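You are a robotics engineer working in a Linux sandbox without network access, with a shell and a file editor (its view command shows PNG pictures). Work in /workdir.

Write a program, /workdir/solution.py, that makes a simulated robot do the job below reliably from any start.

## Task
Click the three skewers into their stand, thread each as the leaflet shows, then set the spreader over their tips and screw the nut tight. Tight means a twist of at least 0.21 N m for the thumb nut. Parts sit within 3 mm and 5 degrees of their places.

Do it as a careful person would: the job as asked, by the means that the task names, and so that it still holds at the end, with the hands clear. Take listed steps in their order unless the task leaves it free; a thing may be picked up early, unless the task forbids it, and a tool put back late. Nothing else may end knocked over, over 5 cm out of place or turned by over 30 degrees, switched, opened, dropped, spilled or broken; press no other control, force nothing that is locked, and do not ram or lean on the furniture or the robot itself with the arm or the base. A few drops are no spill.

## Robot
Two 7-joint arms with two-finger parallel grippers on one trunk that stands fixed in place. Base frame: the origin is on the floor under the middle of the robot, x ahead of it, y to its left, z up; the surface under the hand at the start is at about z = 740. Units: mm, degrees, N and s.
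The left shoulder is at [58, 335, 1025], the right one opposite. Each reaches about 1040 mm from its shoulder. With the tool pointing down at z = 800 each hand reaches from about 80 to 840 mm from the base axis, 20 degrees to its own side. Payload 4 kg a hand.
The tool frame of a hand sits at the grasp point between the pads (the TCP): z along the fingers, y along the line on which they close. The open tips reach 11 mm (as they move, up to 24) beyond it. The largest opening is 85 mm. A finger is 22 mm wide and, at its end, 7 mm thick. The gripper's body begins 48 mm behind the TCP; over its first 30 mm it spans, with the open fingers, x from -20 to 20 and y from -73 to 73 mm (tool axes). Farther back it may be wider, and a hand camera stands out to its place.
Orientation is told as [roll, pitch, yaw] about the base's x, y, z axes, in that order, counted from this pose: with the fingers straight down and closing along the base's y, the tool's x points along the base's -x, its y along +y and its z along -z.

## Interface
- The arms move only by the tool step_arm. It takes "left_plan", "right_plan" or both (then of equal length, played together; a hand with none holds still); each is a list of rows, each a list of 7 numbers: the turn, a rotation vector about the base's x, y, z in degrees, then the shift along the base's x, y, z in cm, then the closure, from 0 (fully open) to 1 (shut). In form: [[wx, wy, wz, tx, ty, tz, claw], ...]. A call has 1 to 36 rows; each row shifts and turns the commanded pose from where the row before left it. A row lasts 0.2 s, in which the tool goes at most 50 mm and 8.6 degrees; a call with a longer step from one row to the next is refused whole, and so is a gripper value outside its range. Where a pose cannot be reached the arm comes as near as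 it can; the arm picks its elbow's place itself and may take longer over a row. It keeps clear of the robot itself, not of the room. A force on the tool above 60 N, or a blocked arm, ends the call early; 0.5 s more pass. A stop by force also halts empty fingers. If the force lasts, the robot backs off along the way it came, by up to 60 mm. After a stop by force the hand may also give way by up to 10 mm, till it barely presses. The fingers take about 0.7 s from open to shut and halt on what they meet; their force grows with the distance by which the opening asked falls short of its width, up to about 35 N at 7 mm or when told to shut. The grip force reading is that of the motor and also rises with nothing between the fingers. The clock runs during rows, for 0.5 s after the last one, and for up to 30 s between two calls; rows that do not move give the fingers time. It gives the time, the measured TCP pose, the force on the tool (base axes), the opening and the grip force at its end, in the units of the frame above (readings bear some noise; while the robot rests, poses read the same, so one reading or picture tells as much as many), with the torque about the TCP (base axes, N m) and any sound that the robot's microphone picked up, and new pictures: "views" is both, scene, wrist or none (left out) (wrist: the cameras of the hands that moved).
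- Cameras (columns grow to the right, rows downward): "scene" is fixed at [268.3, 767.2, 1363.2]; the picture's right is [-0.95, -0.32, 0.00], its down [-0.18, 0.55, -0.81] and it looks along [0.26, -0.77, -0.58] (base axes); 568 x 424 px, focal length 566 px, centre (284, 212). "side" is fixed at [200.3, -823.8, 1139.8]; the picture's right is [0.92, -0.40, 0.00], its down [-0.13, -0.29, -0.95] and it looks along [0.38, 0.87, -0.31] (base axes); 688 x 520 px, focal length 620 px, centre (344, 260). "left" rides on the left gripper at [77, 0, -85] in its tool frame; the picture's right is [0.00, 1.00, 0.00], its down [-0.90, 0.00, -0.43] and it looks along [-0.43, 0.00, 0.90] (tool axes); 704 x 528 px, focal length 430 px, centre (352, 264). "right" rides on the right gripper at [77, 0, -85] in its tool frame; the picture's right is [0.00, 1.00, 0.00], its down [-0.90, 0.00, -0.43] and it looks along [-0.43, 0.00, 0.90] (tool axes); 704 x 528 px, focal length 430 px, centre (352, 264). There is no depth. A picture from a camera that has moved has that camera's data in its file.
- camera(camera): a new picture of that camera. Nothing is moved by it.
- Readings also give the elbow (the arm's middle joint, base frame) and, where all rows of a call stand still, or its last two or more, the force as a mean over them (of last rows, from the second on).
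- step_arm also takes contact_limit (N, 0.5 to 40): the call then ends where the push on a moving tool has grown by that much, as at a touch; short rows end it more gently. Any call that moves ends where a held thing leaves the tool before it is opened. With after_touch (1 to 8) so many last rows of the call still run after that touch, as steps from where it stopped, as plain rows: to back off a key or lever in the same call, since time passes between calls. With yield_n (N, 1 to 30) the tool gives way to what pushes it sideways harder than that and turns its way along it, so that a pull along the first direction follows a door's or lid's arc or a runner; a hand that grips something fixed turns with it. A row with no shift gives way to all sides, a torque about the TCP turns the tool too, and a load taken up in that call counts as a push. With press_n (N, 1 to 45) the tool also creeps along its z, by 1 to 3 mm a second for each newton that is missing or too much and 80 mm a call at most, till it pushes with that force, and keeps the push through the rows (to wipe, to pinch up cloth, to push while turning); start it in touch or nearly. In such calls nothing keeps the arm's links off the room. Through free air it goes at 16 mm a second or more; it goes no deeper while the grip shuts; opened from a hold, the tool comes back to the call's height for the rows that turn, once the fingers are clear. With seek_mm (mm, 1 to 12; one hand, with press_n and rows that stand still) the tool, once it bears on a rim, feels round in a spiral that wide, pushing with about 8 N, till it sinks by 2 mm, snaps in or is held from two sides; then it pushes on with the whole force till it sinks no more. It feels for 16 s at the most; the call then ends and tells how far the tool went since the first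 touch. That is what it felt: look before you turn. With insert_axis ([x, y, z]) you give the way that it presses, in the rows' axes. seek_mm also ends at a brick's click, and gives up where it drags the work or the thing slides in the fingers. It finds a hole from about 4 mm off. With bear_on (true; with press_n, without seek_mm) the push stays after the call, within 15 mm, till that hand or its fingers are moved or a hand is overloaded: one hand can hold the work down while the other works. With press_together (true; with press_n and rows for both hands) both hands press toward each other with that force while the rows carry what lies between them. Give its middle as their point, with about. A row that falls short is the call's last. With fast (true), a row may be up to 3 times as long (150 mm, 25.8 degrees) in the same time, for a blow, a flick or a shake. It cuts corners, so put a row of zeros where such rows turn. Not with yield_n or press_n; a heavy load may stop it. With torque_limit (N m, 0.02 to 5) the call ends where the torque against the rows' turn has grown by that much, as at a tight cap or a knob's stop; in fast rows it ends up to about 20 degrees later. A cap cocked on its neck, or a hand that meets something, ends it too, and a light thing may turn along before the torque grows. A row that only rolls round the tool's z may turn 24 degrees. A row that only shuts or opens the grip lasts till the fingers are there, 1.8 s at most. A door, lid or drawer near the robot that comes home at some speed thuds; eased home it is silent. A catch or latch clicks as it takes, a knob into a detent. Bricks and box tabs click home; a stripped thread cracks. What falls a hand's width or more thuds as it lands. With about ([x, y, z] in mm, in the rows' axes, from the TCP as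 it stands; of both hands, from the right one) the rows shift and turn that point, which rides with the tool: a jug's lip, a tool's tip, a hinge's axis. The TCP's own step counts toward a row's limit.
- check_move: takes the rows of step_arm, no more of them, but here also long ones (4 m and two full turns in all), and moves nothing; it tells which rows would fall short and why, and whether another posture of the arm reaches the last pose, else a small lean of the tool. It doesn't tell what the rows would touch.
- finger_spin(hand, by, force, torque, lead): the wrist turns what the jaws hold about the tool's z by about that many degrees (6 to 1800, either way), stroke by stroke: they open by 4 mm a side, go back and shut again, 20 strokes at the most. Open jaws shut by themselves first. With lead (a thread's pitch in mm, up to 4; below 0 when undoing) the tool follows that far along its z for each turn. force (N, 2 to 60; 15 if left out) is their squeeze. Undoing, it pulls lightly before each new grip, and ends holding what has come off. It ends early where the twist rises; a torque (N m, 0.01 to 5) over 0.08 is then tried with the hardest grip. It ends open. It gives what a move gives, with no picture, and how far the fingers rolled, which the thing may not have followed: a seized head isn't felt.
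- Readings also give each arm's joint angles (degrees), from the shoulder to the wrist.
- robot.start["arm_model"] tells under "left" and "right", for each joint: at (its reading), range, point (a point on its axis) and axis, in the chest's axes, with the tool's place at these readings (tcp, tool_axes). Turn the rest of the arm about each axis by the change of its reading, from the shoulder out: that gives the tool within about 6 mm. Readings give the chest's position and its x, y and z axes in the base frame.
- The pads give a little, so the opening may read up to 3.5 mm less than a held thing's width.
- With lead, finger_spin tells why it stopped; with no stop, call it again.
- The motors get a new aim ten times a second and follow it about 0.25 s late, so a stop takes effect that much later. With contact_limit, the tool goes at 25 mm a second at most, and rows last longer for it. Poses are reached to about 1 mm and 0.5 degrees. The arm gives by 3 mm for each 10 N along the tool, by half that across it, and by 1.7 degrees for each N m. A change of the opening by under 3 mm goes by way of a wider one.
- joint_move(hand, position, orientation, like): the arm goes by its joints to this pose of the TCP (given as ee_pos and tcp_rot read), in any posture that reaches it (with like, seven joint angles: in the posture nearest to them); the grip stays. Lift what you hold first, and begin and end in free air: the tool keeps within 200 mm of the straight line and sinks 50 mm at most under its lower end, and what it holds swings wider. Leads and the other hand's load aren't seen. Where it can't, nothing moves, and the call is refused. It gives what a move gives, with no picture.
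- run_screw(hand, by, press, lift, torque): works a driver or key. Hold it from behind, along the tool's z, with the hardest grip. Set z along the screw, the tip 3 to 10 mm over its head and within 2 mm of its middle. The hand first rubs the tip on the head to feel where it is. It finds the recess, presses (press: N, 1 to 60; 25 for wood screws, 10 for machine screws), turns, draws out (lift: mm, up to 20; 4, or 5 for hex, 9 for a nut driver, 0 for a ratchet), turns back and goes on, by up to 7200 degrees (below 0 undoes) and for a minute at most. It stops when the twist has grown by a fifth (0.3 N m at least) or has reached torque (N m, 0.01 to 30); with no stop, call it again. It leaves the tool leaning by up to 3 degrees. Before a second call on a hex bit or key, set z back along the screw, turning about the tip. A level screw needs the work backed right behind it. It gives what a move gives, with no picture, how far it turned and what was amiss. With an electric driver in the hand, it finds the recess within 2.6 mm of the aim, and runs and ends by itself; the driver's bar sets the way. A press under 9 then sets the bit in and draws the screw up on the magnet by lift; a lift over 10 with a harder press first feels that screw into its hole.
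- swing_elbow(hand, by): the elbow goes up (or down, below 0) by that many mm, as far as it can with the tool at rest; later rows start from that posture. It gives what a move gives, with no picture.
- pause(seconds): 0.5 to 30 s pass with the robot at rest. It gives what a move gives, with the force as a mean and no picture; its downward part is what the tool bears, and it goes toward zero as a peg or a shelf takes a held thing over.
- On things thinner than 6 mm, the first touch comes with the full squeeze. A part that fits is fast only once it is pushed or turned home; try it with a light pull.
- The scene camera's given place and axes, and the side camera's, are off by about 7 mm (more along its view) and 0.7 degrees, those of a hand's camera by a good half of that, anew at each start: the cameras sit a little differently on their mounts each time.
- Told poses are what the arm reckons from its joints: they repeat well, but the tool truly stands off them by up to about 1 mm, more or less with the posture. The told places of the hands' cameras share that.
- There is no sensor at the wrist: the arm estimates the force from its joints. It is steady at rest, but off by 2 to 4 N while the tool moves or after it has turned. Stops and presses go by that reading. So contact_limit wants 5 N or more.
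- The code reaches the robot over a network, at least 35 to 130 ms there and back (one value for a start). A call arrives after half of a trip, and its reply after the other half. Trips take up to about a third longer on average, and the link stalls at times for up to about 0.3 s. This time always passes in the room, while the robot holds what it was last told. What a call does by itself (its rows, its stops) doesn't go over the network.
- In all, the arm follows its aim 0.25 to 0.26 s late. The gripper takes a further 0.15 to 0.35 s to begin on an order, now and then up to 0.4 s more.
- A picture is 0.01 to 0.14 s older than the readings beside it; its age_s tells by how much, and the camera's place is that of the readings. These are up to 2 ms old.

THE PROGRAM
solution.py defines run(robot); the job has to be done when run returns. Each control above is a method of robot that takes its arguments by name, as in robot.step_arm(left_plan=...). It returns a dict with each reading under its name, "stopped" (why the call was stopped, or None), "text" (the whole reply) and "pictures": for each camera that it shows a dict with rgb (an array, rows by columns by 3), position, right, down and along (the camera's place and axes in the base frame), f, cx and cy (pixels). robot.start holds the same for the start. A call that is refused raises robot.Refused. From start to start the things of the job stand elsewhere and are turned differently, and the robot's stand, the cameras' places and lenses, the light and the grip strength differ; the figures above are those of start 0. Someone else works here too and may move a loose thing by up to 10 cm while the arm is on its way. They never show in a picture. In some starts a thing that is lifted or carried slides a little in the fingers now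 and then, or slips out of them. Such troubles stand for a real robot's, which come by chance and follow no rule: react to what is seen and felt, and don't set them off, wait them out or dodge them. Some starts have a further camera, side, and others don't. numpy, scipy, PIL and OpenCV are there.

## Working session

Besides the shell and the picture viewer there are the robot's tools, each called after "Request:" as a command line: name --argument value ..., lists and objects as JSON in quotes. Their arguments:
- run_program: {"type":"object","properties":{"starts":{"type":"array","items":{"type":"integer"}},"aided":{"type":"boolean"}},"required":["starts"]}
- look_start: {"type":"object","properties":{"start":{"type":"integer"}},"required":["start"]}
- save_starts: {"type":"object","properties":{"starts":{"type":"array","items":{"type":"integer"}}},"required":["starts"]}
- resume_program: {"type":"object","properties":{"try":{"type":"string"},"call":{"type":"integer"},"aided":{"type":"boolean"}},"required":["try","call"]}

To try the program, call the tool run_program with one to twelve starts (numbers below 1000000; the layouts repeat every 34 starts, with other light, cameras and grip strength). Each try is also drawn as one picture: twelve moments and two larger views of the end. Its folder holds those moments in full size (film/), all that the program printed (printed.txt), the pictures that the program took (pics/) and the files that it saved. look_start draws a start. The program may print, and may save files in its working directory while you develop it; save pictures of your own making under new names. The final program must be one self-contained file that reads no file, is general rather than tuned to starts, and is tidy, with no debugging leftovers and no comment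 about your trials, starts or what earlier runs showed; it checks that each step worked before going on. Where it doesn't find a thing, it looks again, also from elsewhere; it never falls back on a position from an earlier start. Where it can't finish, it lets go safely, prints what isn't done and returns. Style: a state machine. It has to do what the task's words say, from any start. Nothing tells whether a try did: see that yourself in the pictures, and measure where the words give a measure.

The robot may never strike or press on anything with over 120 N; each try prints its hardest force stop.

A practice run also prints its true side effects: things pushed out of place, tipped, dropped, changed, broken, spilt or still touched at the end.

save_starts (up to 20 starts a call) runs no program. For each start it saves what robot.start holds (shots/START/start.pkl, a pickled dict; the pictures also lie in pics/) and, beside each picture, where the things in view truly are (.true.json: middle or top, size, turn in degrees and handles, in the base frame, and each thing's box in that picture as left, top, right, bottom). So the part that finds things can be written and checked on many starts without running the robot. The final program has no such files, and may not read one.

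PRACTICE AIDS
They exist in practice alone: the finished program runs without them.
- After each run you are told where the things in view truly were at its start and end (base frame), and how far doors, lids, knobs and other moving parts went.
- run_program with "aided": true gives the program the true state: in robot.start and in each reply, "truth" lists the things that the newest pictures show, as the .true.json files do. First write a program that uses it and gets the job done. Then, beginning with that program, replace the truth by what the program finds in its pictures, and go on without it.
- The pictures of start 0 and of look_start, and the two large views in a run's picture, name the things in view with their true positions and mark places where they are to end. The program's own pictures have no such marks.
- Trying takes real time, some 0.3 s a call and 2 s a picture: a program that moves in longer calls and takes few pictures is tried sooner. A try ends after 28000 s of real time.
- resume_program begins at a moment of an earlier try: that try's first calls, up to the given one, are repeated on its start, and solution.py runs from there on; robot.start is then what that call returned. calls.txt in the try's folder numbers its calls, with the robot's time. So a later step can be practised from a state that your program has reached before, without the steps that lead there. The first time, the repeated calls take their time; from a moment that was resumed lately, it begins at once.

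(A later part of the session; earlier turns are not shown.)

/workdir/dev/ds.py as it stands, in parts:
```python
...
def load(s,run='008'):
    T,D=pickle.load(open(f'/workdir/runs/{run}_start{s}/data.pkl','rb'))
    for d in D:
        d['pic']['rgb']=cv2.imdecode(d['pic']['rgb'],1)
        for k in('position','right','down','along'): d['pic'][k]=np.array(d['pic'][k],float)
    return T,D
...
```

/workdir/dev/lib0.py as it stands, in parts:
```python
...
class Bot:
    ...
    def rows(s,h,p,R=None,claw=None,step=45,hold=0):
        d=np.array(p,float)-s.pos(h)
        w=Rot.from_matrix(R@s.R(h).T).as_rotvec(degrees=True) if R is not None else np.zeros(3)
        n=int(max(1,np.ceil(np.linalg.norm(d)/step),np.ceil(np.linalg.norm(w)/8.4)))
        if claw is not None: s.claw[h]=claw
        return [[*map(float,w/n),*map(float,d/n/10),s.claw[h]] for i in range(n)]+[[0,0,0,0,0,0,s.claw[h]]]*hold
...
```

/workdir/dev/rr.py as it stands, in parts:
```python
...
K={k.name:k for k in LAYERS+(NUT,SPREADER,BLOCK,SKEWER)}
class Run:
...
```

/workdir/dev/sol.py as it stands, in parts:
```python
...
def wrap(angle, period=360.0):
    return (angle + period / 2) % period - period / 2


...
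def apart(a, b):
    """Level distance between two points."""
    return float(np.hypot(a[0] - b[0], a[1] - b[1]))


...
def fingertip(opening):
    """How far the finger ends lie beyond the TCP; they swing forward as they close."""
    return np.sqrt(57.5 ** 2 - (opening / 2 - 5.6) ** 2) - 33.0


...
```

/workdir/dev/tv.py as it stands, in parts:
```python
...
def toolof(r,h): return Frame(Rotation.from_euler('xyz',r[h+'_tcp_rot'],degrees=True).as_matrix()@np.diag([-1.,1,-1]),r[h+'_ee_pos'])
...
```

View /workdir/view/a.png

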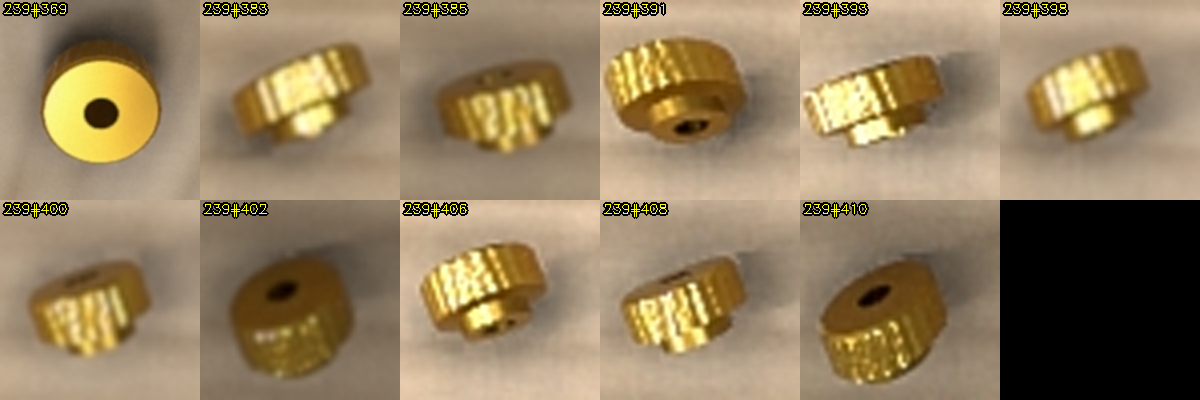

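```bash
cd /workdir; sed -n '/#396 /,$p' runs/012_start260/log.txt | sed -n '/== close_in/,$p' | cut -c1-300 | grep -v views=wrist | head -42; grep -c '== search' runs/012_start260/log.txt
```

```text
== close_in [19 nut] cpu 146
   #438 1053.3 l n5 [607.1, -78.6, 823.1] F [0.5, -1.3, -0.7] op 60.5 j [34 64 -7 39  7 76 -9] 
  measure: from nut [606.8 -77.1 753.9] yaw 3.0 lean 0.1 s0.93 TRUE  -> [607.3 -77.3 754. ] yaw 3.4 lean 0.0 | fits ([607.3 -77.3 754. ] yaw 3.4 lean 0.0 s0.98)
== take [19 nut] cpu 148
  grasp left cost 2.18 [607.3 -77.3 774.3] yaw 150.0 lean 0.0 open 54.9 thing [607.3 -77.3 754. ] yaw 3.4 lean 0.0 hold z 20.3
   #440 1057.8 l n1 [606.9, -77.0, 804.3] F [0.1, -1.5, -1.3] op 55.2 j [34 65 -7 42  7 73 -9] 
   #441 1059.7 l n6 contact_limit=8 [607.1, -77.2, 773.5] F [0.7, 0.3, 1.5] op 55.2 j [34 67 -7 43  7 69 -9] 
   #442 1061.1 l n1 [607.1, -77.2, 773.8] F [0.4, 0.2, 1.4] op 29.2 j [34 67 -7 43  7 69 -9] 
   #443 1062.3 l n3 [607.2, -76.7, 810.0] F [0.8, 1.0, -1.0] op 29.2 j [34 64 -7 41  7 73 -9] 
== carry [19 nut] cpu 148
   #444 1064.7 l n8 [628.6, 49.6, 937.5] F [0.8, -0.4, -0.7] op 29.2 j [23 50 -8 48  6 81  0] 
== align [19 nut] cpu 148
  placing cost 0.47 [628.4  49.  911.3] yaw 150.1 lean 0.0
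  measure_held: from nut [628.9  49.4 917.4] yaw -0.1 lean 0.3 TRUE  -> [629.   49.2 917.4] yaw -0.5 lean 0.3 | fits ([629.   49.2 917.4] yaw -0.5 lean 0.3 s0.94) ([629.5  48.9 918.4] yaw -1.1 lean 0.6 s0.96)
  track_stand: from [628.4  49.  740. ] yaw 0.1 lean 0.0 TRUE skewer stand[631.0, 50.0, 817.0]y-90.0t0 -> True | fits ([629.8  50.7 739.5] yaw 0.2 lean 0.0 s0.61) ([629.7  50.7 739.6] yaw 0.1 lean 0.0 s0.67)
   #446 1067.7 l n2 [629.3, 50.9, 938.5] F [0.0, 0.3, -0.5] op 29.2 j [22 50 -8 48  6 81  0] 
== start_nut [19 nut] cpu 149
  placing cost 0.50 [629.6  50.9 911.3] yaw 150.6 lean 0.0
   #447 1069.3 l n5 contact_limit=8 [629.7, 50.9, 918.0] F [2.6, -0.9, 4.6] op 29.2 j [22 51 -8 50  6 78  0] 
== tighten [19 nut] cpu 149
   #448 1132.4 l n0 by=1080 lead=1.25 torque=0.3 [630.8, 49.8, 915.2] F [-3.0, 0.6, 3.0] op 43.9 j [ 13  55 -37  50  30  81 158] {'fingers rolled': '890.0', 'strokes': '6'}
== tighten [19 nut] cpu 149
   #449 1192.5 l n0 by=1080 lead=1.25 torque=0.3 [630.6, 50.2, 913.9] F [-2.4, 1.8, 2.6] op 43.9 j [ 12  55 -36  50  29  81 158] {'fingers rolled': '720.0', 'strokes': '5'}
== tighten [19 nut] cpu 149
   #450 1255.0 l n0 by=1080 lead=1.25 torque=0.3 [630.3, 50.3, 912.4] F [-2.6, 0.7, 2.5] op 43.6 j [ 12  55 -36  50  29  80 159] {'fingers rolled': '720.0', 'strokes': '5'}
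== tighten [19 nut] cpu 149
   #451 1327.0 l n0 by=1080 lead=1.25 torque=0.3 [631.0, 50.3, 912.6] F [0.8, -0.2, 0.4] op 44.5 j [ 24  50  -2  52   1  76 -37] {'stopped': 'the twist at the wrist rose to the torque asked for', 'fingers rolled': '475.0', 'strokes': '7'}
== tighten [19 nut] cpu 149
   #452 1411.6 l n0 by=1080 lead=1.25 torque=0.3 [630.6, 50.1, 912.1] F [0.7, 0.2, -0.4] op 43.9 j [ 24  50  -2  52   1  76 -16] {'fingers rolled': '568.0', 'strokes': '9'}
== tighten [19 nut] cpu 149
   #453 1468.8 l n0 by=1080 lead=1.25 torque=0.3 [630.1, 50.3, 912.6] F [-2.4, 0.1, 1.7] op 43.2 j [  6  62 -62  49  51  88 149] {'stopped': 'the twist at the wrist rose to the torque asked for', 'fingers rolled': '397.0', 'strokes': '7'}
== tighten [19 nut] cpu 150
   #454 1494.5 l n0 by=1080 lead=1.25 torque=0.3 [630.0, 50.1, 912.9] F [1.2, 1.7, -1.5] op 43.9 j [ 17  53 -23  50  18  79 -18] {'stopped': 'the twist at the wrist rose to the torque asked for', 'fingers rolled': '59.0', 'strokes': '2'}
== tighten [19 nut] cpu 150
   #455 1562.1 l n0 by=1080 lead=1.25 torque=0.3 [632.6, 49.1, 913.4] F [-2.5, 0.9, 2.9] op 43.6 j [ 13  56 -37  49  30  82 165] {'fingers rolled': '730.0', 'strokes': '6'}
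!! SETBACK the nut does not get tight
== recover [19 nut] cpu 150
   #456 1570.0 l n36 [633.2, 48.6, 932.1] F [0.4, 0.0, -1.3] op 43.6 j [ 33  51  19  49 -15  81 -99] 
   #457 1572.4 l n9 [633.1, 49.9, 935.2] F [-0.8, -0.1, 1.0] op 43.6 j [  37   52   33   48  -26   84 -166] 
== inspect [19 nut] cpu 150
   #458 1577.1 l n20 [480.9, 429.1, 1012.0] F [1.2, -1.0, -0.8] op 43.6 j [-9 18  6 90 -2 71 16] 
   #459 1581.3 r n14 [615.3, -97.6, 1036.3] F [0.2, 0.6, -0.4] op 85.2 j [  15   37    0   57  -13   80 -109] 
6
```

```bash
cd /workdir; grep -m1 '  stand' runs/012_start266/log.txt | cut -c1-700; sed -n '/== choose \[18/,$p' runs/012_start266/log.txt | grep -v '^   #' | cut -c1-200 | head -16; echo; sed -n '/== choose \[14/,$p' runs/012_start252/log.txt | grep -v '^   #' | cut -c1-260 | head -40
```

```text
  stand [544.1   2.3 740. ] yaw -30.7 lean 0.0 spreader[707 167 753]0.98 onion[ 561 -311  746]0.97 onion[ 566 -132  752]0.97 shrimp[ 562 -189  752]0.97 shrimp[ 416 -143  746]0.96 tomato[ 728 -309  751]0.96 shrimp[ 489 -265  746]0.95 pepper[336 243 745]0.94 onion[ 502 -164  752]0.93 sausage[529 211 756]0.93 tomato[ 644 -285  751]0.92 sausage[399   2 750]0.92 tomato[522 149 757]0.92 pepper[407 134 744]0.92 pepper[416 -59 744]0.91 nut[ 672 -140  753]0.91 sausage[625 149 756]0.84 block[715 -19 753]0.92 skewer[701 -59 808]1.00 skewer[715 -19 808]1.00 skewer[730  19 808]1.00 LEADS
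== choose [18 spreader] cpu 67
== approach [18 spreader] cpu 68
  grasp left cost 0.03 [706.8 168.4 776.7] yaw 149.0 lean 9.9 to -32 open 50 thing [708.  167.6 753.6] yaw -1.0 lean 0.1 hold z 23.1
== close_in [18 spreader] cpu 68
  measure: from spreader [707.9 167.5 753.8] yaw -1.1 lean 0.6 s0.96 TRUE  -> [708.4 167.6 753.5] yaw -1.0 lean 0.0 | fits ([708.2 167.7 753. ] yaw -1.0 lean 0.5 s0.94) ([708.4 167.6 753.5] yaw -1.0 l
== take [18 spreader] cpu 69
  grasp left cost 0.03 [707.2 168.3 776.6] yaw 149.0 lean 10.0 to -31 open 50 thing [708.4 167.6 753.5] yaw -1.0 lean 0.0 hold z 23.1
== carry [18 spreader] cpu 69
== align [18 spreader] cpu 69
  placing cost 0.03 [543.6   3.9 898.6] yaw 119.3 lean 10.0 to -61
  measure_held: from spreader [543.9   2.6 917.5] yaw -30.7 lean 0.2 TRUE  -> [544.2   2.4 917.5] yaw -50.7 lean 0.2 | fits ([544.2   2.4 917.5] yaw -50.7 lean 0.2 s0.64) ([543.8   3.  916.4] yaw -50.
  track_stand: from [544.3   2.6 740. ] yaw -30.7 lean 0.0 TRUE skewer stand[545.0, 2.0, 817.0]y-1.0t0 -> True | fits ([544.3   2.7 739.6] yaw -31.2 lean 0.0 s0.71) ([544.3   2.6 739.6] yaw -30.7 lean
== set_spreader [18 spreader] cpu 69
  placing cost 1.11 [542.9   3.6 898.6] yaw 139.3 lean 10.0 to -41
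== check [18 spreader] cpu 69
== inspect [18 spreader] cpu 69

== choose [14 onion] cpu 134
== search [14 onion] cpu 134
  track_stand: from [581.    0.9 740. ] yaw 0.1 lean 0.0 TRUE skewer stand[581.0, 0.0, 817.0]y-90.0t0 -> True | fits ([580.7  -0.4 739.7] yaw 0.3 lean 0.0 s0.63) ([581.   -1.4 739.7] yaw 0.1 lean 0.0 s0.70)
  stand [581.   -1.4 740. ] yaw 0.1 lean 0.0 spreader[704 164 753]0.98 onion[601 -44 755]0.96 nut[ 735 -260  747]0.95 tomato[ 576 -281  751]0.95 tomato[ 648 -278  751]0.95 tomato[ 743 -206  757]0.93 block[730  23 753]0.96 LEADS
== choose [14 onion] cpu 145
== search [14 onion] cpu 145
  track_stand: from [581.   -1.4 740. ] yaw 0.1 lean 0.0 TRUE skewer stand[581.0, 0.0, 817.0]y-90.0t0 -> True | fits ([579.7  -0.5 739.7] yaw -0.4 lean 0.0 s0.74) ([579.8  -0.3 739.6] yaw 0.1 lean 0.0 s0.79)
  stand [579.8  -0.3 740. ] yaw 0.1 lean 0.0 tomato[ 744 -208  757]0.97 onion[603 -45 755]0.97 tomato[ 650 -280  751]0.96 spreader[702 164 753]0.96 tomato[ 577 -283  751]0.96 nut[ 736 -262  747]0.93 block[732  23 753]0.95 LEADS
== choose [14 onion] cpu 157
== search [14 onion] cpu 157
  track_stand: from [579.8  -0.3 740. ] yaw 0.1 lean 0.0 TRUE skewer stand[581.0, 0.0, 817.0]y-90.0t0 -> True | fits ([581.2  -3.3 740. ] yaw -9.9 lean 0.0 s0.99) ([581.2  -3.4 740. ] yaw -9.9 lean 0.0 s0.99)
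  stand [581.2  -3.4 740. ] yaw -9.9 lean 0.0 onion[603 -45 755]0.97 spreader[705 164 753]0.97 tomato[ 647 -279  751]0.96 tomato[ 575 -281  751]0.95 tomato[ 742 -207  757]0.94 nut[ 733 -261  747]0.92 shrimp[949 628 746]0.61 block[732  23 753]0.95 LEADS
== choose [14 onion] cpu 165
== search [14 onion] cpu 166
  track_stand: from [581.2  -3.4 740. ] yaw -9.9 lean 0.0 TRUE skewer stand[581.0, 0.0, 817.0]y-90.0t0 -> True | fits ([580.2  -1.3 739.7] yaw 0.3 lean 0.0 s0.63) ([580.6  -2.3 739.7] yaw 0.3 lean 0.0 s0.69)
  stand [580.6  -2.3 740. ] yaw 0.3 lean 0.0 shrimp[949 628 746]0.61 spreader[705 164 753]0.98 onion[601 -44 755]0.96 tomato[ 576 -281  751]0.96 tomato[ 648 -278  751]0.94 nut[ 735 -260  747]0.94 tomato[ 742 -206  757]0.94 tomato[655 513 752]0.66 tomato[569 51
== choose [14 onion] cpu 176
== search [14 onion] cpu 176
  track_stand: from [580.6  -2.3 740. ] yaw 0.3 lean 0.0 TRUE skewer stand[581.0, 0.0, 817.0]y-90.0t0 -> True | fits ([579.7  -0.5 739.6] yaw -0.4 lean 0.0 s0.72) ([579.8  -0.4 739.5] yaw 0.3 lean 0.0 s0.75)
  stand [579.8  -0.4 740. ] yaw 0.3 lean 0.0 shrimp[949 628 746]0.61 tomato[655 513 752]0.66 tomato[569 514 751]0.58 onion[602 -44 755]0.97 tomato[ 744 -208  757]0.96 tomato[ 650 -280  751]0.96 spreader[701 164 753]0.96 tomato[ 578 -282  751]0.96 nut[ 737 -261
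== choose [14 onion] cpu 188
== search [14 onion] cpu 188
  track_stand: from [579.8  -0.4 740. ] yaw 0.3 lean 0.0 TRUE skewer stand[581.0, 0.0, 817.0]y-90.0t0 -> True | fits ([581.5  -2.5 740. ] yaw -9.7 lean 0.0 s0.99) ([581.5  -2.5 740. ] yaw -9.7 lean 0.0 s0.99)
  stand [581.5  -2.5 740. ] yaw -9.7 lean 0.0 onion[602 -44 755]0.97 spreader[705 164 753]0.97 tomato[ 648 -279  751]0.96 tomato[ 575 -281  751]0.96 tomato[ 742 -207  757]0.95 nut[ 733 -261  747]0.92 tomato[578 518 752]0.61 tomato[549 542 752]0.57 block[732  2
== choose [14 onion] cpu 197
== search [14 onion] cpu 197
  track_stand: from [581.5  -2.5 740. ] yaw -9.7 lean 0.0 TRUE skewer stand[581.0, 0.0, 817.0]y-90.0t0 -> True | fits ([580.9  -0.6 739.7] yaw 0.2 lean 0.0 s0.63) ([581.3  -1.7 739.7] yaw 0.2 lean 0.0 s0.71)
  stand [581.3  -1.7 740. ] yaw 0.2 lean 0.0 tomato[549 542 752]0.57 spreader[705 164 753]0.99 tomato[ 576 -281  751]0.96 nut[ 735 -260  747]0.95 tomato[ 648 -279  751]0.95 onion[600 -45 755]0.94 tomato[ 742 -207  757]0.94 tomato[630 502 751]0.58 tomato[567 51
== choose [14 onion] cpu 211
== search [14 onion] cpu 211
  track_stand: from [581.3  -1.7 740. ] yaw 0.2 lean 0.0 TRUE skewer stand[581.0, 0.0, 817.0]y-90.0t0 -> True | fits ([579.8  -0.9 739.7] yaw -0.3 lean 0.0 s0.74) ([579.9  -0.7 739.6] yaw 0.2 lean 0.0 s0.79)
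  stand [579.9  -0.7 740. ] yaw 0.2 lean 0.0 tomato[549 542 752]0.57 tomato[630 502 751]0.58 tomato[567 516 751]0.57 tomato[ 745 -208  757]0.97 spreader[702 164 753]0.97 tomato[ 651 -281  751]0.96 tomato[ 578 -283  751]0.96 onion[603 -45 755]0.96 nut[ 737 -262
== choose [14 onion] cpu 221
== search [14 onion] cpu 222
  track_stand: from [579.9  -0.7 740. ] yaw 0.2 lean 0.0 TRUE skewer stand[581.0, 0.0, 817.0]y-90.0t0 -> True | fits ([581.6  -3.6 740. ] yaw -9.8 lean 0.0 s0.99) ([581.6  -3.6 740. ] yaw -9.8 lean 0.0 s0.99)
  stand [581.6  -3.6 740. ] yaw -9.8 lean 0.0 onion[603 -45 755]0.96 spreader[705 164 753]0.97 tomato[ 648 -279  751]0.96 tomato[ 575 -281  751]0.95 tomato[ 742 -207  757]0.95 nut[ 733 -261  747]0.91 tomato[577 518 752]0.60 block[732  22 753]0.95 LEADS
== choose [14 onion] cpu 230
== search [14 onion] cpu 230
  track_stand: from [581.6  -3.6 740. ] yaw -9.8 lean 0.0 TRUE skewer stand[581.0, 0.0, 817.0]y-90.0t0 -> True | fits ([580.3  -0.3 739.6] yaw 0.2 lean 0.0 s0.63) ([580.8  -1.5 739.6] yaw 0.2 lean 0.0 s0.72)
  stand [580.8  -1.5 740. ] yaw 0.2 lean 0.0 tomato[577 518 752]0.60 spreader[705 164 753]0.98 tomato[ 576 -281  751]0.96 onion[601 -45 755]0.95 tomato[ 648 -279  751]0.95 nut[ 735 -260  747]0.94 tomato[ 742 -207  757]0.94 tomato[629 502 751]0.57 tomato[655 51
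```

```bash
cd /workdir; for s in 252 268; do echo "=== $s"; grep -B9 -E 'SETBACK the (shrimp|onion) left' runs/012_start$s/log.txt | sed -E 's/ \| fits.*//; s/ j \[[^]]*\]//; s/ +/ /g' | grep -v '^== '| cut -c1-190; done
```

```text
=== 252
 measure: from shrimp [ 725.4 -123.8 752.4] yaw -126.4 lean 0.1 s0.92 TRUE curled shrimp[729.0, -127.0, 753.0]y-128.0t0 -> [ 726.2 -124. 752.5] yaw -126.4 lean 0.0
 grasp right cost 0.36 [ 724.2 -122.5 769.3] yaw 143.6 lean 20.0 to -36 open 66 thing [ 726.2 -124. 752.5] yaw -126.4 lean 0.0 hold z 16.8
 #192 467.0 r n1 [724.9, -122.2, 798.0] F [1.5, 0.5, -0.1] op 66.4 
 #193 468.8 r n6 contact_limit=8 [725.0, -122.4, 768.9] F [-0.7, -0.8, 2.7] op 66.4 
 #194 470.8 r n1 [725.1, -122.2, 769.5] F [-2.2, -1.3, 1.0] op 40.0 
 #195 472.0 r n3 [724.3, -122.5, 805.6] F [-1.0, -1.2, 1.5] op 40.0 
 #196 474.1 r n11 [700.0, -89.6, 935.6] F [-2.8, -0.2, 1.1] op 0.0 {'stopped': 'stopped in row 8 (right hand): the held thing left the tool;', 'heard': 'thud'}
!! SETBACK the shrimp left the fingers
--
 measure: from onion [ 594.8 -216.1 752.4] yaw 11.2 lean 0.7 s0.95 TRUE red onion squa[597.0, -216.0, 752.0]y100.0t0 -> [ 594.8 -215.7 752.5] yaw 10.8 lean 0.0
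 grasp right cost 0.04 [ 593.5 -216. 771.5] yaw -169.2 lean 10.0 to 11 open 56 thing [ 594.8 -215.7 752.5] yaw 10.8 lean 0.0 hold z 19.0
 #325 795.6 r n1 [593.3, -215.5, 799.6] F [-0.5, -1.2, -0.7] op 56.0 
 #326 797.4 r n6 contact_limit=8 [593.2, -216.2, 770.7] F [0.7, -0.7, 0.7] op 56.0 
 #327 798.9 r n1 [593.1, -216.2, 770.7] F [0.8, -0.9, 1.1] op 29.9 
 #328 800.1 r n3 [593.3, -216.1, 808.0] F [0.3, 0.8, -1.3] op 29.9 
 #329 802.9 r n10 [628.8, 1.2, 934.9] F [1.8, -0.3, -0.3] op 0.0 
!! SETBACK the onion left the fingers
=== 268
 #173 407.5 r n7 [434.5, 29.0, 809.5] F [-0.3, -0.6, 1.8] op 66.4 
 #174 408.7 r n3 views=wrist [434.5, 28.6, 810.0] F [0.5, 0.0, 1.3] op 66.4 
 measure: from shrimp [438.7 29.1 746.5] yaw -97.7 lean 0.1 s0.94 TRUE curled shrimp[442.0, 28.0, 747.0]y-100.0t0 -> [439.1 28.9 746.5] yaw -98.9 lean 0.0
 grasp right cost 0.63 [436.6 29.3 763.3] yaw 171.1 lean 20.0 to -9 open 66 thing [439.1 28.9 746.5] yaw -98.9 lean 0.0 hold z 16.8
 #175 409.8 r n1 [436.5, 29.9, 792.0] F [-0.3, -0.9, 0.0] op 66.4 
 #176 411.6 r n6 contact_limit=8 [436.4, 29.6, 762.6] F [1.4, -0.8, -0.6] op 66.4 
 #177 413.5 r n1 [436.3, 31.9, 768.6] F [-0.9, -2.1, 8.8] op 37.6 
 #178 414.8 r n3 [437.3, 28.4, 784.8] F [-1.4, -0.7, -1.6] op 0.0 {'stopped': 'stopped in row 3 (right hand): the held thing left the tool;'}
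!! SETBACK the shrimp left the fingers
--
 #198 471.7 r n7 [594.6, -170.3, 816.5] F [0.8, 0.9, 1.0] op 66.4 
 #199 472.9 r n3 views=wrist [594.4, -170.4, 816.1] F [-0.9, 1.0, -0.4] op 66.4 
 measure: from shrimp [ 595.6 -173. 752.5] yaw 168.0 lean 0.2 s0.95 TRUE curled shrimp[594.0, -176.0, 753.0]y168.0t0 -> [ 595.1 -173.5 752.5] yaw 168.3 lean 0.0
 grasp right cost 1.50 [ 595.6 -171. 769.3] yaw 78.3 lean 20.0 to -102 open 66 thing [ 595.1 -173.5 752.5] yaw 168.3 lean 0.0 hold z 16.8
 #200 474.0 r n1 [595.8, -171.4, 797.7] F [-0.5, 1.3, 0.5] op 66.4 
 #201 475.8 r n6 contact_limit=8 [595.5, -171.0, 768.9] F [0.2, 0.3, -1.4] op 66.4 
 #202 477.7 r n1 [596.6, -169.8, 775.1] F [-0.1, 0.0, 6.4] op 37.3 
 #203 479.0 r n3 [595.7, -171.3, 790.7] F [0.5, 1.6, -0.8] op 0.0 {'stopped': 'stopped in row 3 (right hand): the held thing left the tool;'}
!! SETBACK the shrimp left the fingers
```

```bash
cd /workdir; for s in 252 256; do echo "=== $s"; grep -B8 -E 'SETBACK the (fingers missed|right arm fell)' runs/012_start$s/log.txt | sed -E 's/ \| fits.*//; s/ +/ /g' | grep -v '^== '| cut -c1-230; done;  grep -B9 -E 'SETBACK' runs/012_start240/log.txt | sed -E 's/ j \[[^]]*\]//; s/ +/ /g' | grep -v '^== '| cut -c1-290
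```

```text
=== 252
 #253 616.1 l n3 views=wrist [731.3, -114.9, 818.4] F [1.0, 0.2, -1.3] op 66.1 j [ 24 63 -12 51 -3 37 27] 
 measure: from shrimp [ 733.8 -119. 752.6] yaw -122.6 lean 11.8 to 104 s0.81 TRUE curled shrimp[737.0, -121.0, 752.0]y60.0t175 -> [ 734.2 -119.6 753.4] yaw -125.0 lean 11.4 to 119
 grasp left cost 4.42 [ 730.4 -118.9 772.7] yaw 144.1 lean 30.0 to -27 open 66 thing [ 734.2 -119.6 753.4] yaw -125.0 lean 11.4 to 119 hold z 18.4
 #254 618.6 l n4 [730.5, -118.8, 803.0] F [0.5, 0.3, -2.2] op 66.1 j [37 62 5 54 -1 33 2] 
 #255 620.7 l n7 contact_limit=8 [730.1, -118.9, 772.0] F [0.9, 0.9, 0.7] op 66.1 j [37 65 5 55 -1 30 1] 
 #256 622.9 l n1 [730.6, -118.1, 774.7] F [-1.2, 1.7, 3.8] op 0.0 j [37 65 5 55 -1 29 1] 
 #257 624.4 l n1 [730.5, -118.4, 772.4] F [-1.1, 1.1, 0.1] op 65.5 j [37 65 5 55 -1 30 1] 
!! SETBACK the fingers missed the shrimp
--
 #282 691.6 r n3 views=wrist [746.7, -128.2, 821.8] F [-0.9, 0.5, -1.1] op 66.4 j [ 25 54 11 66 0 39 -35] 
 measure: from shrimp [ 747.4 -129.3 752.3] yaw -110.1 lean 13.7 to -42 s0.83 TRUE curled shrimp[753.0, -130.0, 751.0]y74.0t165 -> [ 748.2 -129.4 749.7] yaw -106.1 lean 17.0 to -42
 grasp right cost 10.43 [ 740.5 -123.4 768.3] yaw 147.5 lean 46.8 to -35 open 66 thing [ 748.2 -129.4 749.7] yaw -106.1 lean 17.0 to -42 hold z 20.7
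 #283 694.8 r n6 [740.5, -123.6, 801.4] F [0.5, 0.7, 0.8] op 66.4 j [ 55 67 45 72 6 32 -76] 
 #284 696.8 r n7 contact_limit=8 [740.6, -123.0, 769.0] F [-2.0, 0.4, 0.9] op 66.4 j [ 55 71 44 72 6 30 -77] 
 #285 698.9 r n1 [740.5, -123.9, 769.0] F [-2.2, -0.7, 0.0] op 0.0 j [ 55 71 45 72 5 31 -78] 
 #286 701.3 r n1 [741.1, -123.8, 769.2] F [-2.5, -1.3, -0.6] op 66.7 j [ 54 71 45 72 5 31 -78] 
!! SETBACK the fingers missed the shrimp
=== 256
 #111 268.7 l n3 views=wrist [416.3, 298.4, 817.5] F [0.7, -0.3, 1.0] op 60.4 j [-25 31 -29 123 11 26 65] 
 measure: from sausage [417.4 297. 750.5] yaw 6.1 lean 0.3 s0.89 TRUE sausage round[418.0, 296.0, 750.0]y47.0t0 -> [417.9 296.7 750.5] yaw 5.3 lean 0.0
 grasp left cost 0.73 [417.6 298. 766.3] yaw 105.0 lean 10.0 to -75 open 59.5 thing [417.9 296.7 750.5] yaw 5.3 lean 0.0 hold z 15.8
 #112 270.1 l n1 [417.5, 298.3, 797.9] F [-0.3, -0.3, 1.9] op 60.4 j [-23 33 -27 124 12 23 64] 
 #113 272.1 l n7 contact_limit=8 [417.6, 297.6, 765.6] F [0.4, 0.6, -0.5] op 60.4 j [-20 38 -23 125 15 17 62] 
 #114 273.6 l n1 [417.6, 297.6, 765.8] F [0.1, 0.8, -1.0] op 0.0 j [-20 38 -23 125 15 17 62] 
 #115 275.2 l n1 [417.6, 297.6, 765.8] F [-0.1, 0.7, -0.8] op 59.6 j [-20 38 -23 125 15 17 62] 
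!! SETBACK the fingers missed the sausage
--
 #228 510.6 r n3 views=wrist [616.8, -280.8, 810.3] F [0.8, -2.2, 0.1] op 66.4 j [-21 52 -28 81 2 49 87] 
 measure: from shrimp [ 618.1 -279.9 746.5] yaw -127.3 lean 0.1 s0.90 TRUE curled shrimp[620.0, -280.0, 747.0]y-128.0t0 -> [ 617.9 -278.7 746.5] yaw -128.5 lean 0.0
 grasp right cost 3.52 [ 618.2 -281.1 763.3] yaw -83.5 lean 20.0 to 96 open 66 thing [ 617.9 -278.7 746.5] yaw -128.5 lean 0.0 hold z 16.8
 #229 512.2 r n2 [618.3, -281.5, 791.5] F [1.4, -1.5, 1.1] op 66.4 j [-21 56 -30 77 6 54 95] 
 #230 514.0 r n6 contact_limit=8 [618.4, -281.5, 762.4] F [-0.2, 1.3, -0.1] op 66.4 j [-20 58 -29 77 6 51 95] 
 #231 516.1 r n1 [620.8, -281.5, 772.4] F [-1.1, -0.3, 14.5] op 19.2 j [-20 58 -29 76 6 52 95] 
 #232 519.0 r n1 [619.3, -280.6, 779.6] F [-0.1, 0.2, -1.8] op 65.6 j [-20 57 -29 76 6 54 95] 
!! SETBACK the fingers missed the shrimp
 #233 521.2 r n8 [618.5, -281.0, 918.7] F [-0.2, 0.4, -2.1] op 65.6 j [-21 46 -32 70 3 69 92] 
 #234 522.8 r n5 [618.6, -281.2, 919.1] F [-0.6, 0.0, -1.8] op 65.6 j [-21 46 -32 69 3 69 92] 
!! SETBACK the right arm fell short
 placing cost 0.12 [561.9 147.8 831.1] yaw 121.5 lean 10.0 to -58
 #200 438.0 l n3 views=wrist [561.8, 147.7, 935.7] F [-0.4, -1.2, -0.8] op 12.4 
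 measure_held: from shrimp [562.4 146.6 916.5] yaw 31.8 lean 0.1 TRUE curled shrimp[563.0, 148.0, 911.0]y-54.0t90 -> [562.9 145.1 916.5] yaw 38.7 lean 0.1 | fits ([562.9 145.1 916.5] yaw 38.7 lean 0.1 s0.50) ([561.7 146. 910.1] yaw 27.0 lean 9.1 to -79 s0.53)
 track_stand: from [589.7 102.4 740. ] yaw 1.5 lean 0.0 TRUE skewer stand[591.0, 102.0, 817.0]y-88.0t0 -> True | fits ([590.3 102.4 739.4] yaw 1.6 lean 0.0 s0.74) ([590.3 102.5 739.3] yaw 1.5 lean 0.0 s0.79)
 #201 439.6 l n2 [562.8, 149.7, 935.4] F [-2.0, 0.5, -0.1] op 12.4 
 placing cost 0.47 [562.3 149.4 831.1] yaw 114.6 lean 10.0 to -65
 #202 441.3 l n21 contact_limit=8 [563.1, 150.3, 921.7] F [1.8, 1.5, 2.4] op 12.4 {'stopped': 'stopped in row 6 (left hand): the force on the tool changed '}
!! SETBACK the shrimp did not go onto its skewer
--
 placing cost 0.79 [561.3 150. 831.1] yaw 127.4 lean 10.0 to -53
 #215 467.3 l n3 views=wrist [561.8, 149.5, 935.2] F [1.3, 0.3, -0.2] op 12.4 
 measure_held: from shrimp [563.5 145.8 916. ] yaw 31.8 lean 0.1 TRUE curled shrimp[563.0, 150.0, 910.0]y-44.0t89 -> [563.8 144.9 916. ] yaw 29.7 lean 0.1 | fits ([563.8 144.9 916. ] yaw 29.7 lean 0.1 s0.47) ([563.1 146. 915.2] yaw 33.6 lean 6.1 to 130 s0.46)
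 track_stand: from [590.2 101.9 740. ] yaw 1.5 lean 0.0 TRUE skewer stand[591.0, 102.0, 817.0]y-88.0t0 -> True | fits ([590.7 101.9 739.5] yaw 1.5 lean 0.0 s0.73) ([590.6 101.9 739.4] yaw 1.5 lean 0.0 s0.78)
 #216 468.9 l n2 [561.8, 150.7, 936.3] F [1.2, 1.2, -1.1] op 12.4 
 placing cost 0.20 [561.3 150.8 831.1] yaw 129.5 lean 10.0 to -50
 #217 470.6 l n21 contact_limit=8 [561.6, 152.0, 919.8] F [0.0, -0.2, 0.8] op 12.4 {'stopped': 'stopped in row 6 (left hand): the force on the tool changed '}
!! SETBACK the shrimp did not go onto its skewer
```

```bash
cd /workdir/dev; cat > t43.py <<'E'
from rr import *
import re
kind=K[sys.argv[1]]
for d in sorted(sum([glob.glob(f'/workdir/runs/{p}_start*/rec.pkl') for p in sys.argv[2:]],[])):
    x=pickle.load(open(d,'rb'));REC=x[0] if isinstance(x,tuple) else x
    for i,(n,k,r) in enumerate(REC[:-2]):
        h='left' if 'left_plan' in k else 'right';rows=k.get(h+'_plan')
        if not rows or rows[-1][6]<1 or 'contact_limit' not in REC[i-1][1] or REC[i-1][1].get(h+'_plan',[[1]*7])[-1][6]>=1: continue
        t0,t1=toolof(REC[i-1][2],h),toolof(r,h)
        T=next((q['truth'] for _,_,q in REC[i::-1] if q.get('truth')),[]);T=[t for t in T if kind.name in t['name'] and apart(t['centre'],t0.p)<25]
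        if not T: continue
        t=T[0];low=t0([[x,0,fingertip(kind.width)-4] for x in(-7,7)])[:,2].min()-4
        print(d[14:-8],i,h[0],f"tilt {t0.lean:3.0f} rel {wrap(t0.yaw-t['yaw']):4.0f} thing tilt {t['tilt']:3} low {low-t['foot_top_z'][0]:4.1f} op0 {REC[i-1][2][h+'_opening']:.0f} rise {t1.p[2]-t0.p[2]:4.1f} F {r[h+'_contact_force'][2]:4.1f} op {r[h+'_opening']} {REC[i+1][2][h+'_opening']} {REC[i+2][2][h+'_opening']} g {r[h+'_gripper_force']} off",np.round((np.array(t['centre'])-t0([0,0,17]))@t0.R,0)[:2])
E
python t43.py shrimp 008 009 012
```

```text
009_start179 196 r tilt  10 rel  -95 thing tilt   0 low -1.0 op0 66 rise  1.4 F  1.8 op 40.0 40.0 40.0 g 39.6 off [2. 1.]
009_start179 214 l tilt  10 rel   96 thing tilt   0 low -1.0 op0 66 rise  1.8 F  0.6 op 39.3 39.3 39.3 g 39.3 off [-6. -0.]
009_start179 232 r tilt   0 rel   98 thing tilt   0 low -1.5 op0 66 rise  1.5 F  3.1 op 39.3 39.3 39.3 g 39.6 off [-3. -0.]
009_start188 195 l tilt  10 rel  -91 thing tilt   1 low -0.8 op0 66 rise  1.4 F  0.9 op 40.1 40.1 40.1 g 36.6 off [1. 0.]
009_start188 212 l tilt  10 rel  -91 thing tilt   0 low -0.4 op0 66 rise  1.3 F  2.8 op 40.1 40.1 40.1 g 36.3 off [1. 2.]
009_start188 230 r tilt  20 rel  -94 thing tilt   1 low -0.4 op0 47 rise  1.4 F  4.1 op 40.1 40.1 40.1 g 34.3 off [-1. -0.]
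009_start194 198 r tilt  10 rel  -93 thing tilt   1 low -0.8 op0 58 rise  1.4 F  2.1 op 40.0 40.0 40.0 g 43.8 off [ 2. -1.]
009_start198 195 r tilt  10 rel  -99 thing tilt   0 low -1.4 op0 66 rise  2.2 F  7.6 op 39.5 39.5 39.5 g 31.9 off [ 3. -1.]
009_start198 212 r tilt  10 rel  100 thing tilt   0 low -0.9 op0 66 rise  1.9 F  5.6 op 39.3 39.3 39.3 g 31.4 off [-4.  1.]
009_start198 229 r tilt   0 rel   95 thing tilt   0 low -1.1 op0 66 rise  1.6 F  1.3 op 39.5 39.5 39.5 g 31.8 off [-3. -1.]
009_start200 201 r tilt  20 rel  -92 thing tilt   0 low -1.2 op0 66 rise  2.6 F  0.4 op 39.9 39.9 39.9 g 32.0 off [1. 0.]
009_start200 235 r tilt  10 rel   99 thing tilt   1 low -1.3 op0 66 rise  2.0 F  2.4 op 39.3 38.9 38.9 g 31.4 off [-6.  1.]
009_start200 252 r tilt  10 rel   98 thing tilt   1 low -0.6 op0 66 rise  1.4 F  1.5 op 39.3 39.3 39.3 g 31.4 off [-5. -0.]
009_start202 196 l tilt  10 rel  -89 thing tilt   0 low -1.1 op0 66 rise  1.5 F  5.5 op 40.0 40.0 40.0 g 36.6 off [ 2. -0.]
009_start202 214 r tilt  20 rel  -98 thing tilt   5 low  0.6 op0 66 rise  4.1 F  8.2 op 38.9 0.0 0.0 g 36.5 off [-1.  1.]
009_start202 238 r tilt  20 rel   96 thing tilt   0 low -1.2 op0 66 rise  3.0 F  6.8 op 39.6 39.6 39.6 g 36.0 off [-6.  0.]
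009_start202 257 r tilt  10 rel   97 thing tilt   0 low -1.4 op0 66 rise  2.8 F  4.9 op 39.6 39.2 39.2 g 36.7 off [-4. -1.]
012_start239 199 l tilt  20 rel  -90 thing tilt   1 low -1.9 op0 66 rise  2.4 F  2.6 op 40.0 40.0 40.0 g 35.8 off [ 1. -0.]
012_start239 214 l tilt  30 rel   90 thing tilt   0 low -0.8 op0 66 rise  1.2 F  2.4 op 40.0 40.0 40.0 g 35.1 off [-7.  0.]
012_start239 231 r tilt  10 rel   91 thing tilt   0 low -1.3 op0 66 rise  2.7 F  4.0 op 40.0 40.0 40.0 g 36.0 off [-4. -0.]
012_start240 181 r tilt  20 rel  -89 thing tilt   0 low -1.2 op0 66 rise  2.4 F  5.3 op 40.0 40.0 40.0 g 38.5 off [-1.  1.]
012_start240 197 l tilt  19 rel   98 thing tilt   7 low  0.9 op0 66 rise  5.4 F  7.7 op 36.8 12.4 12.4 g 38.2 off [-1. -1.]
012_start240 240 l tilt  10 rel   84 thing tilt   0 low -1.0 op0 66 rise  1.4 F  1.1 op 39.6 39.6 39.6 g 38.2 off [-5.  0.]
012_start240 256 r tilt  20 rel   87 thing tilt   0 low -1.2 op0 66 rise  2.3 F  2.6 op 40.0 40.0 40.0 g 38.0 off [-5.  0.]
012_start252 194 r tilt  20 rel  -88 thing tilt   1 low -1.0 op0 66 rise  0.6 F  1.0 op 40.0 40.0 0.0 g 33.7 off [ 0. -0.]
012_start252 224 l tilt  10 rel  -90 thing tilt   0 low -1.0 op0 66 rise  1.7 F  3.5 op 40.0 40.0 40.0 g 33.7 off [ 2. -1.]
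012_start252 240 r tilt   0 rel   89 thing tilt   0 low -1.5 op0 66 rise  0.6 F  0.6 op 40.0 40.0 39.1 g 34.4 off [-3.  1.]
012_start252 312 r tilt  20 rel   85 thing tilt 175 low  1.2 op0 58 rise  0.2 F  0.5 op 39.7 39.7 39.7 g 33.7 off [1. 0.]
012_start256 200 l tilt  10 rel  -90 thing tilt   1 low -1.2 op0 66 rise  1.8 F  3.7 op 40.0 40.0 40.0 g 27.3 off [ 2. -1.]
012_start256 216 r tilt  20 rel  -89 thing tilt   0 low -0.4 op0 66 rise  1.5 F  3.8 op 40.0 40.0 40.0 g 26.5 off [-1.  1.]
012_start256 231 r tilt  20 rel   37 thing tilt  24 low  0.5 op0 66 rise 10.0 F 14.5 op 19.2 65.6 65.6 g 27.2 off [-6. -6.]
012_start256 259 r tilt  10 rel  -59 thing tilt   0 low -0.7 op0 66 rise  1.3 F  2.0 op 39.6 39.6 39.6 g 26.7 off [ 1. -0.]
012_start260 215 l tilt  10 rel  -90 thing tilt   0 low -1.1 op0 66 rise  1.8 F  4.8 op 40.0 40.0 40.0 g 21.2 off [ 3. -0.]
012_start260 230 l tilt  30 rel   91 thing tilt   0 low -1.2 op0 66 rise  2.3 F  2.7 op 39.6 39.6 39.6 g 20.7 off [-6. -2.]
012_start260 246 r tilt  10 rel   88 thing tilt   0 low -1.5 op0 67 rise  1.5 F  3.2 op 40.0 40.0 40.0 g 20.7 off [-5.  1.]
012_start266 176 r tilt   0 rel  -90 thing tilt   0 low -1.1 op0 66 rise  1.3 F  3.1 op 40.0 40.0 40.0 g 21.0 off [3. 0.]
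012_start266 192 l tilt  10 rel  -90 thing tilt   0 low -1.3 op0 66 rise  1.7 F  3.1 op 40.0 40.0 40.0 g 20.5 off [ 2. -0.]
012_start266 208 r tilt  10 rel  103 thing tilt   0 low -0.9 op0 66 rise  1.6 F  2.8 op 39.3 39.3 39.3 g 20.8 off [-4. -1.]
012_start268 177 r tilt  20 rel  -87 thing tilt   6 low -0.3 op0 66 rise  6.0 F  8.8 op 37.6 0.0 0.0 g 34.6 off [ 1. -3.]
012_start268 202 r tilt  20 rel  -87 thing tilt   7 low -0.0 op0 66 rise  6.2 F  6.4 op 37.3 0.0 0.0 g 34.6 off [ 0. -2.]
012_start268 228 r tilt  10 rel   87 thing tilt   0 low -1.2 op0 66 rise  2.0 F  4.0 op 40.0 40.0 40.0 g 34.4 off [-4.  1.]
012_start268 243 r tilt  10 rel  -90 thing tilt   0 low -0.9 op0 66 rise  1.6 F  2.7 op 40.0 40.0 40.0 g 34.2 off [ 2. -1.]
012_start268 258 r tilt  10 rel   87 thing tilt   0 low -1.1 op0 66 rise  1.6 F  4.8 op 40.0 40.0 40.0 g 35.0 off [-4.  0.]
012_start271 177 r tilt  10 rel  -90 thing tilt   0 low -1.6 op0 66 rise  2.2 F  1.7 op 40.0 40.0 40.0 g 27.0 off [ 2. -1.]
012_start271 194 l tilt  20 rel   85 thing tilt   0 low -0.9 op0 66 rise  1.8 F  2.8 op 40.0 40.0 40.0 g 26.7 off [-6. -1.]
012_start271 210 r tilt  10 rel   93 thing tilt   1 low -0.9 op0 66 rise  1.4 F  2.5 op 39.7 39.7 39.7 g 26.4 off [-5. -0.]
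```

```bash
cd /workdir/dev; cat > t44.py <<'E'
from rr import *
for d in sorted(sum([glob.glob(f'/workdir/runs/{p}_start*/rec.pkl') for p in sys.argv[1:]],[])):
    x=pickle.load(open(d,'rb'));REC=x[0] if isinstance(x,tuple) else x
    g=max(max(r.get('left_gripper_force',0),r.get('right_gripper_force',0)) for n,k,r in REC)
    o=[f"{float(r['fingers rolled']):.0f}/{r['strokes']}{'T' if 'torque' in str(r['stopped']) else 'S' if r['stopped'] else ''}@{r[k['hand']+'_ee_pos'][2]}" for n,k,r in REC if n=='finger_spin']
    if o: print(d[14:-8],g,*o)
r=Run(260)
for i in (451,452): print([l for l in r.REC[i][2]['text'].split('\n') if not l.startswith(('right','chest','left_j','left_el'))])
E
python t44.py 00[5-9] 012; ls ../runs/012_start260/film | head -20
```

```text
009_start179 40.9 880/6@916.3 720/5@914.7 585/6T@912.8 1/2T@912.9
009_start188 37.5 840/6@916.9 730/5@914.7 604/6T@915.2 2/2T@915.3
009_start198 32.6 870/6@915.7 720/5@912.9 579/6T@911.1 1/2T@911.3
009_start200 32.6 870/6@916.9 900/6@914.1 399/5T@912.8 1/2T@912.8
009_start202 37.5 850/6@919.3 900/6@916.5 553/6T@914.2 1/2T@914.3
012_start240 39.3 930/6@916.0 720/5@913.8 502/5T@912.3 1/2T@912.6
012_start256 27.7 850/6@917.3 720/5@915.4 604/6T@913.6 57/4T@913.3 1/2T@913.4
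012_start260 21.9 890/6@915.2 720/5@913.9 720/5@912.4 475/7T@912.6 568/9@912.1 397/7T@912.6 59/2T@912.9 730/6@913.4 711/6@917.3 720/5@917.5 599/6T@917.3 492/7T@918.2 348/5T@919.0 169/4T@919.5 110/2S@922.6 0/0S@922.6 599/9@916.4 631/6@916.4 419/5T@917.3 331/7T@917.4 507/8@917.9 367/7T@918.2 389/9@919.3 539/8@919.1 537/8@915.9
012_start268 35.5 850/6@916.1 730/5@915.4 579/6T@914.3 1/2T@914.3
012_start271 27.5 940/6@914.5 900/6@911.5 321/4T@910.8 1/2T@910.9
['time: 1327.0', 'left_ee_pos: [631.0, 50.3, 912.6]', 'left_tcp_rot: [0.5, 0.5, -169.5]', 'left_contact_force: [0.8, -0.2, 0.4]', 'left_mean force: [0.89, -0.39, 0.38]', 'left_ft_torque: [0.06, 0.02, 0.0]', 'left_opening: 44.5', 'left_gripper_force: 0.0', 'fingers rolled: 475.0', 'strokes: 7', 'stopped: the twist at the wrist rose to the torque asked for']
['time: 1411.6', 'left_ee_pos: [630.6, 50.1, 912.1]', 'left_tcp_rot: [0.3, 0.6, 169.6]', 'left_contact_force: [0.7, 0.2, -0.4]', 'left_mean force: [0.74, 0.15, -0.39]', 'left_ft_torque: [-0.01, -0.05, -0.01]', 'left_opening: 43.9', 'left_gripper_force: 0.1', 'fingers rolled: 568.0', 'strokes: 9']
00_0s.png
01_67s.png
02_130s.png
03_198s.png
04_312s.png
05_491s.png
06_749s.png
07_975s.png
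08_1327s.png
09_1577s.png
10_2133s.png
11_2593s.png
```

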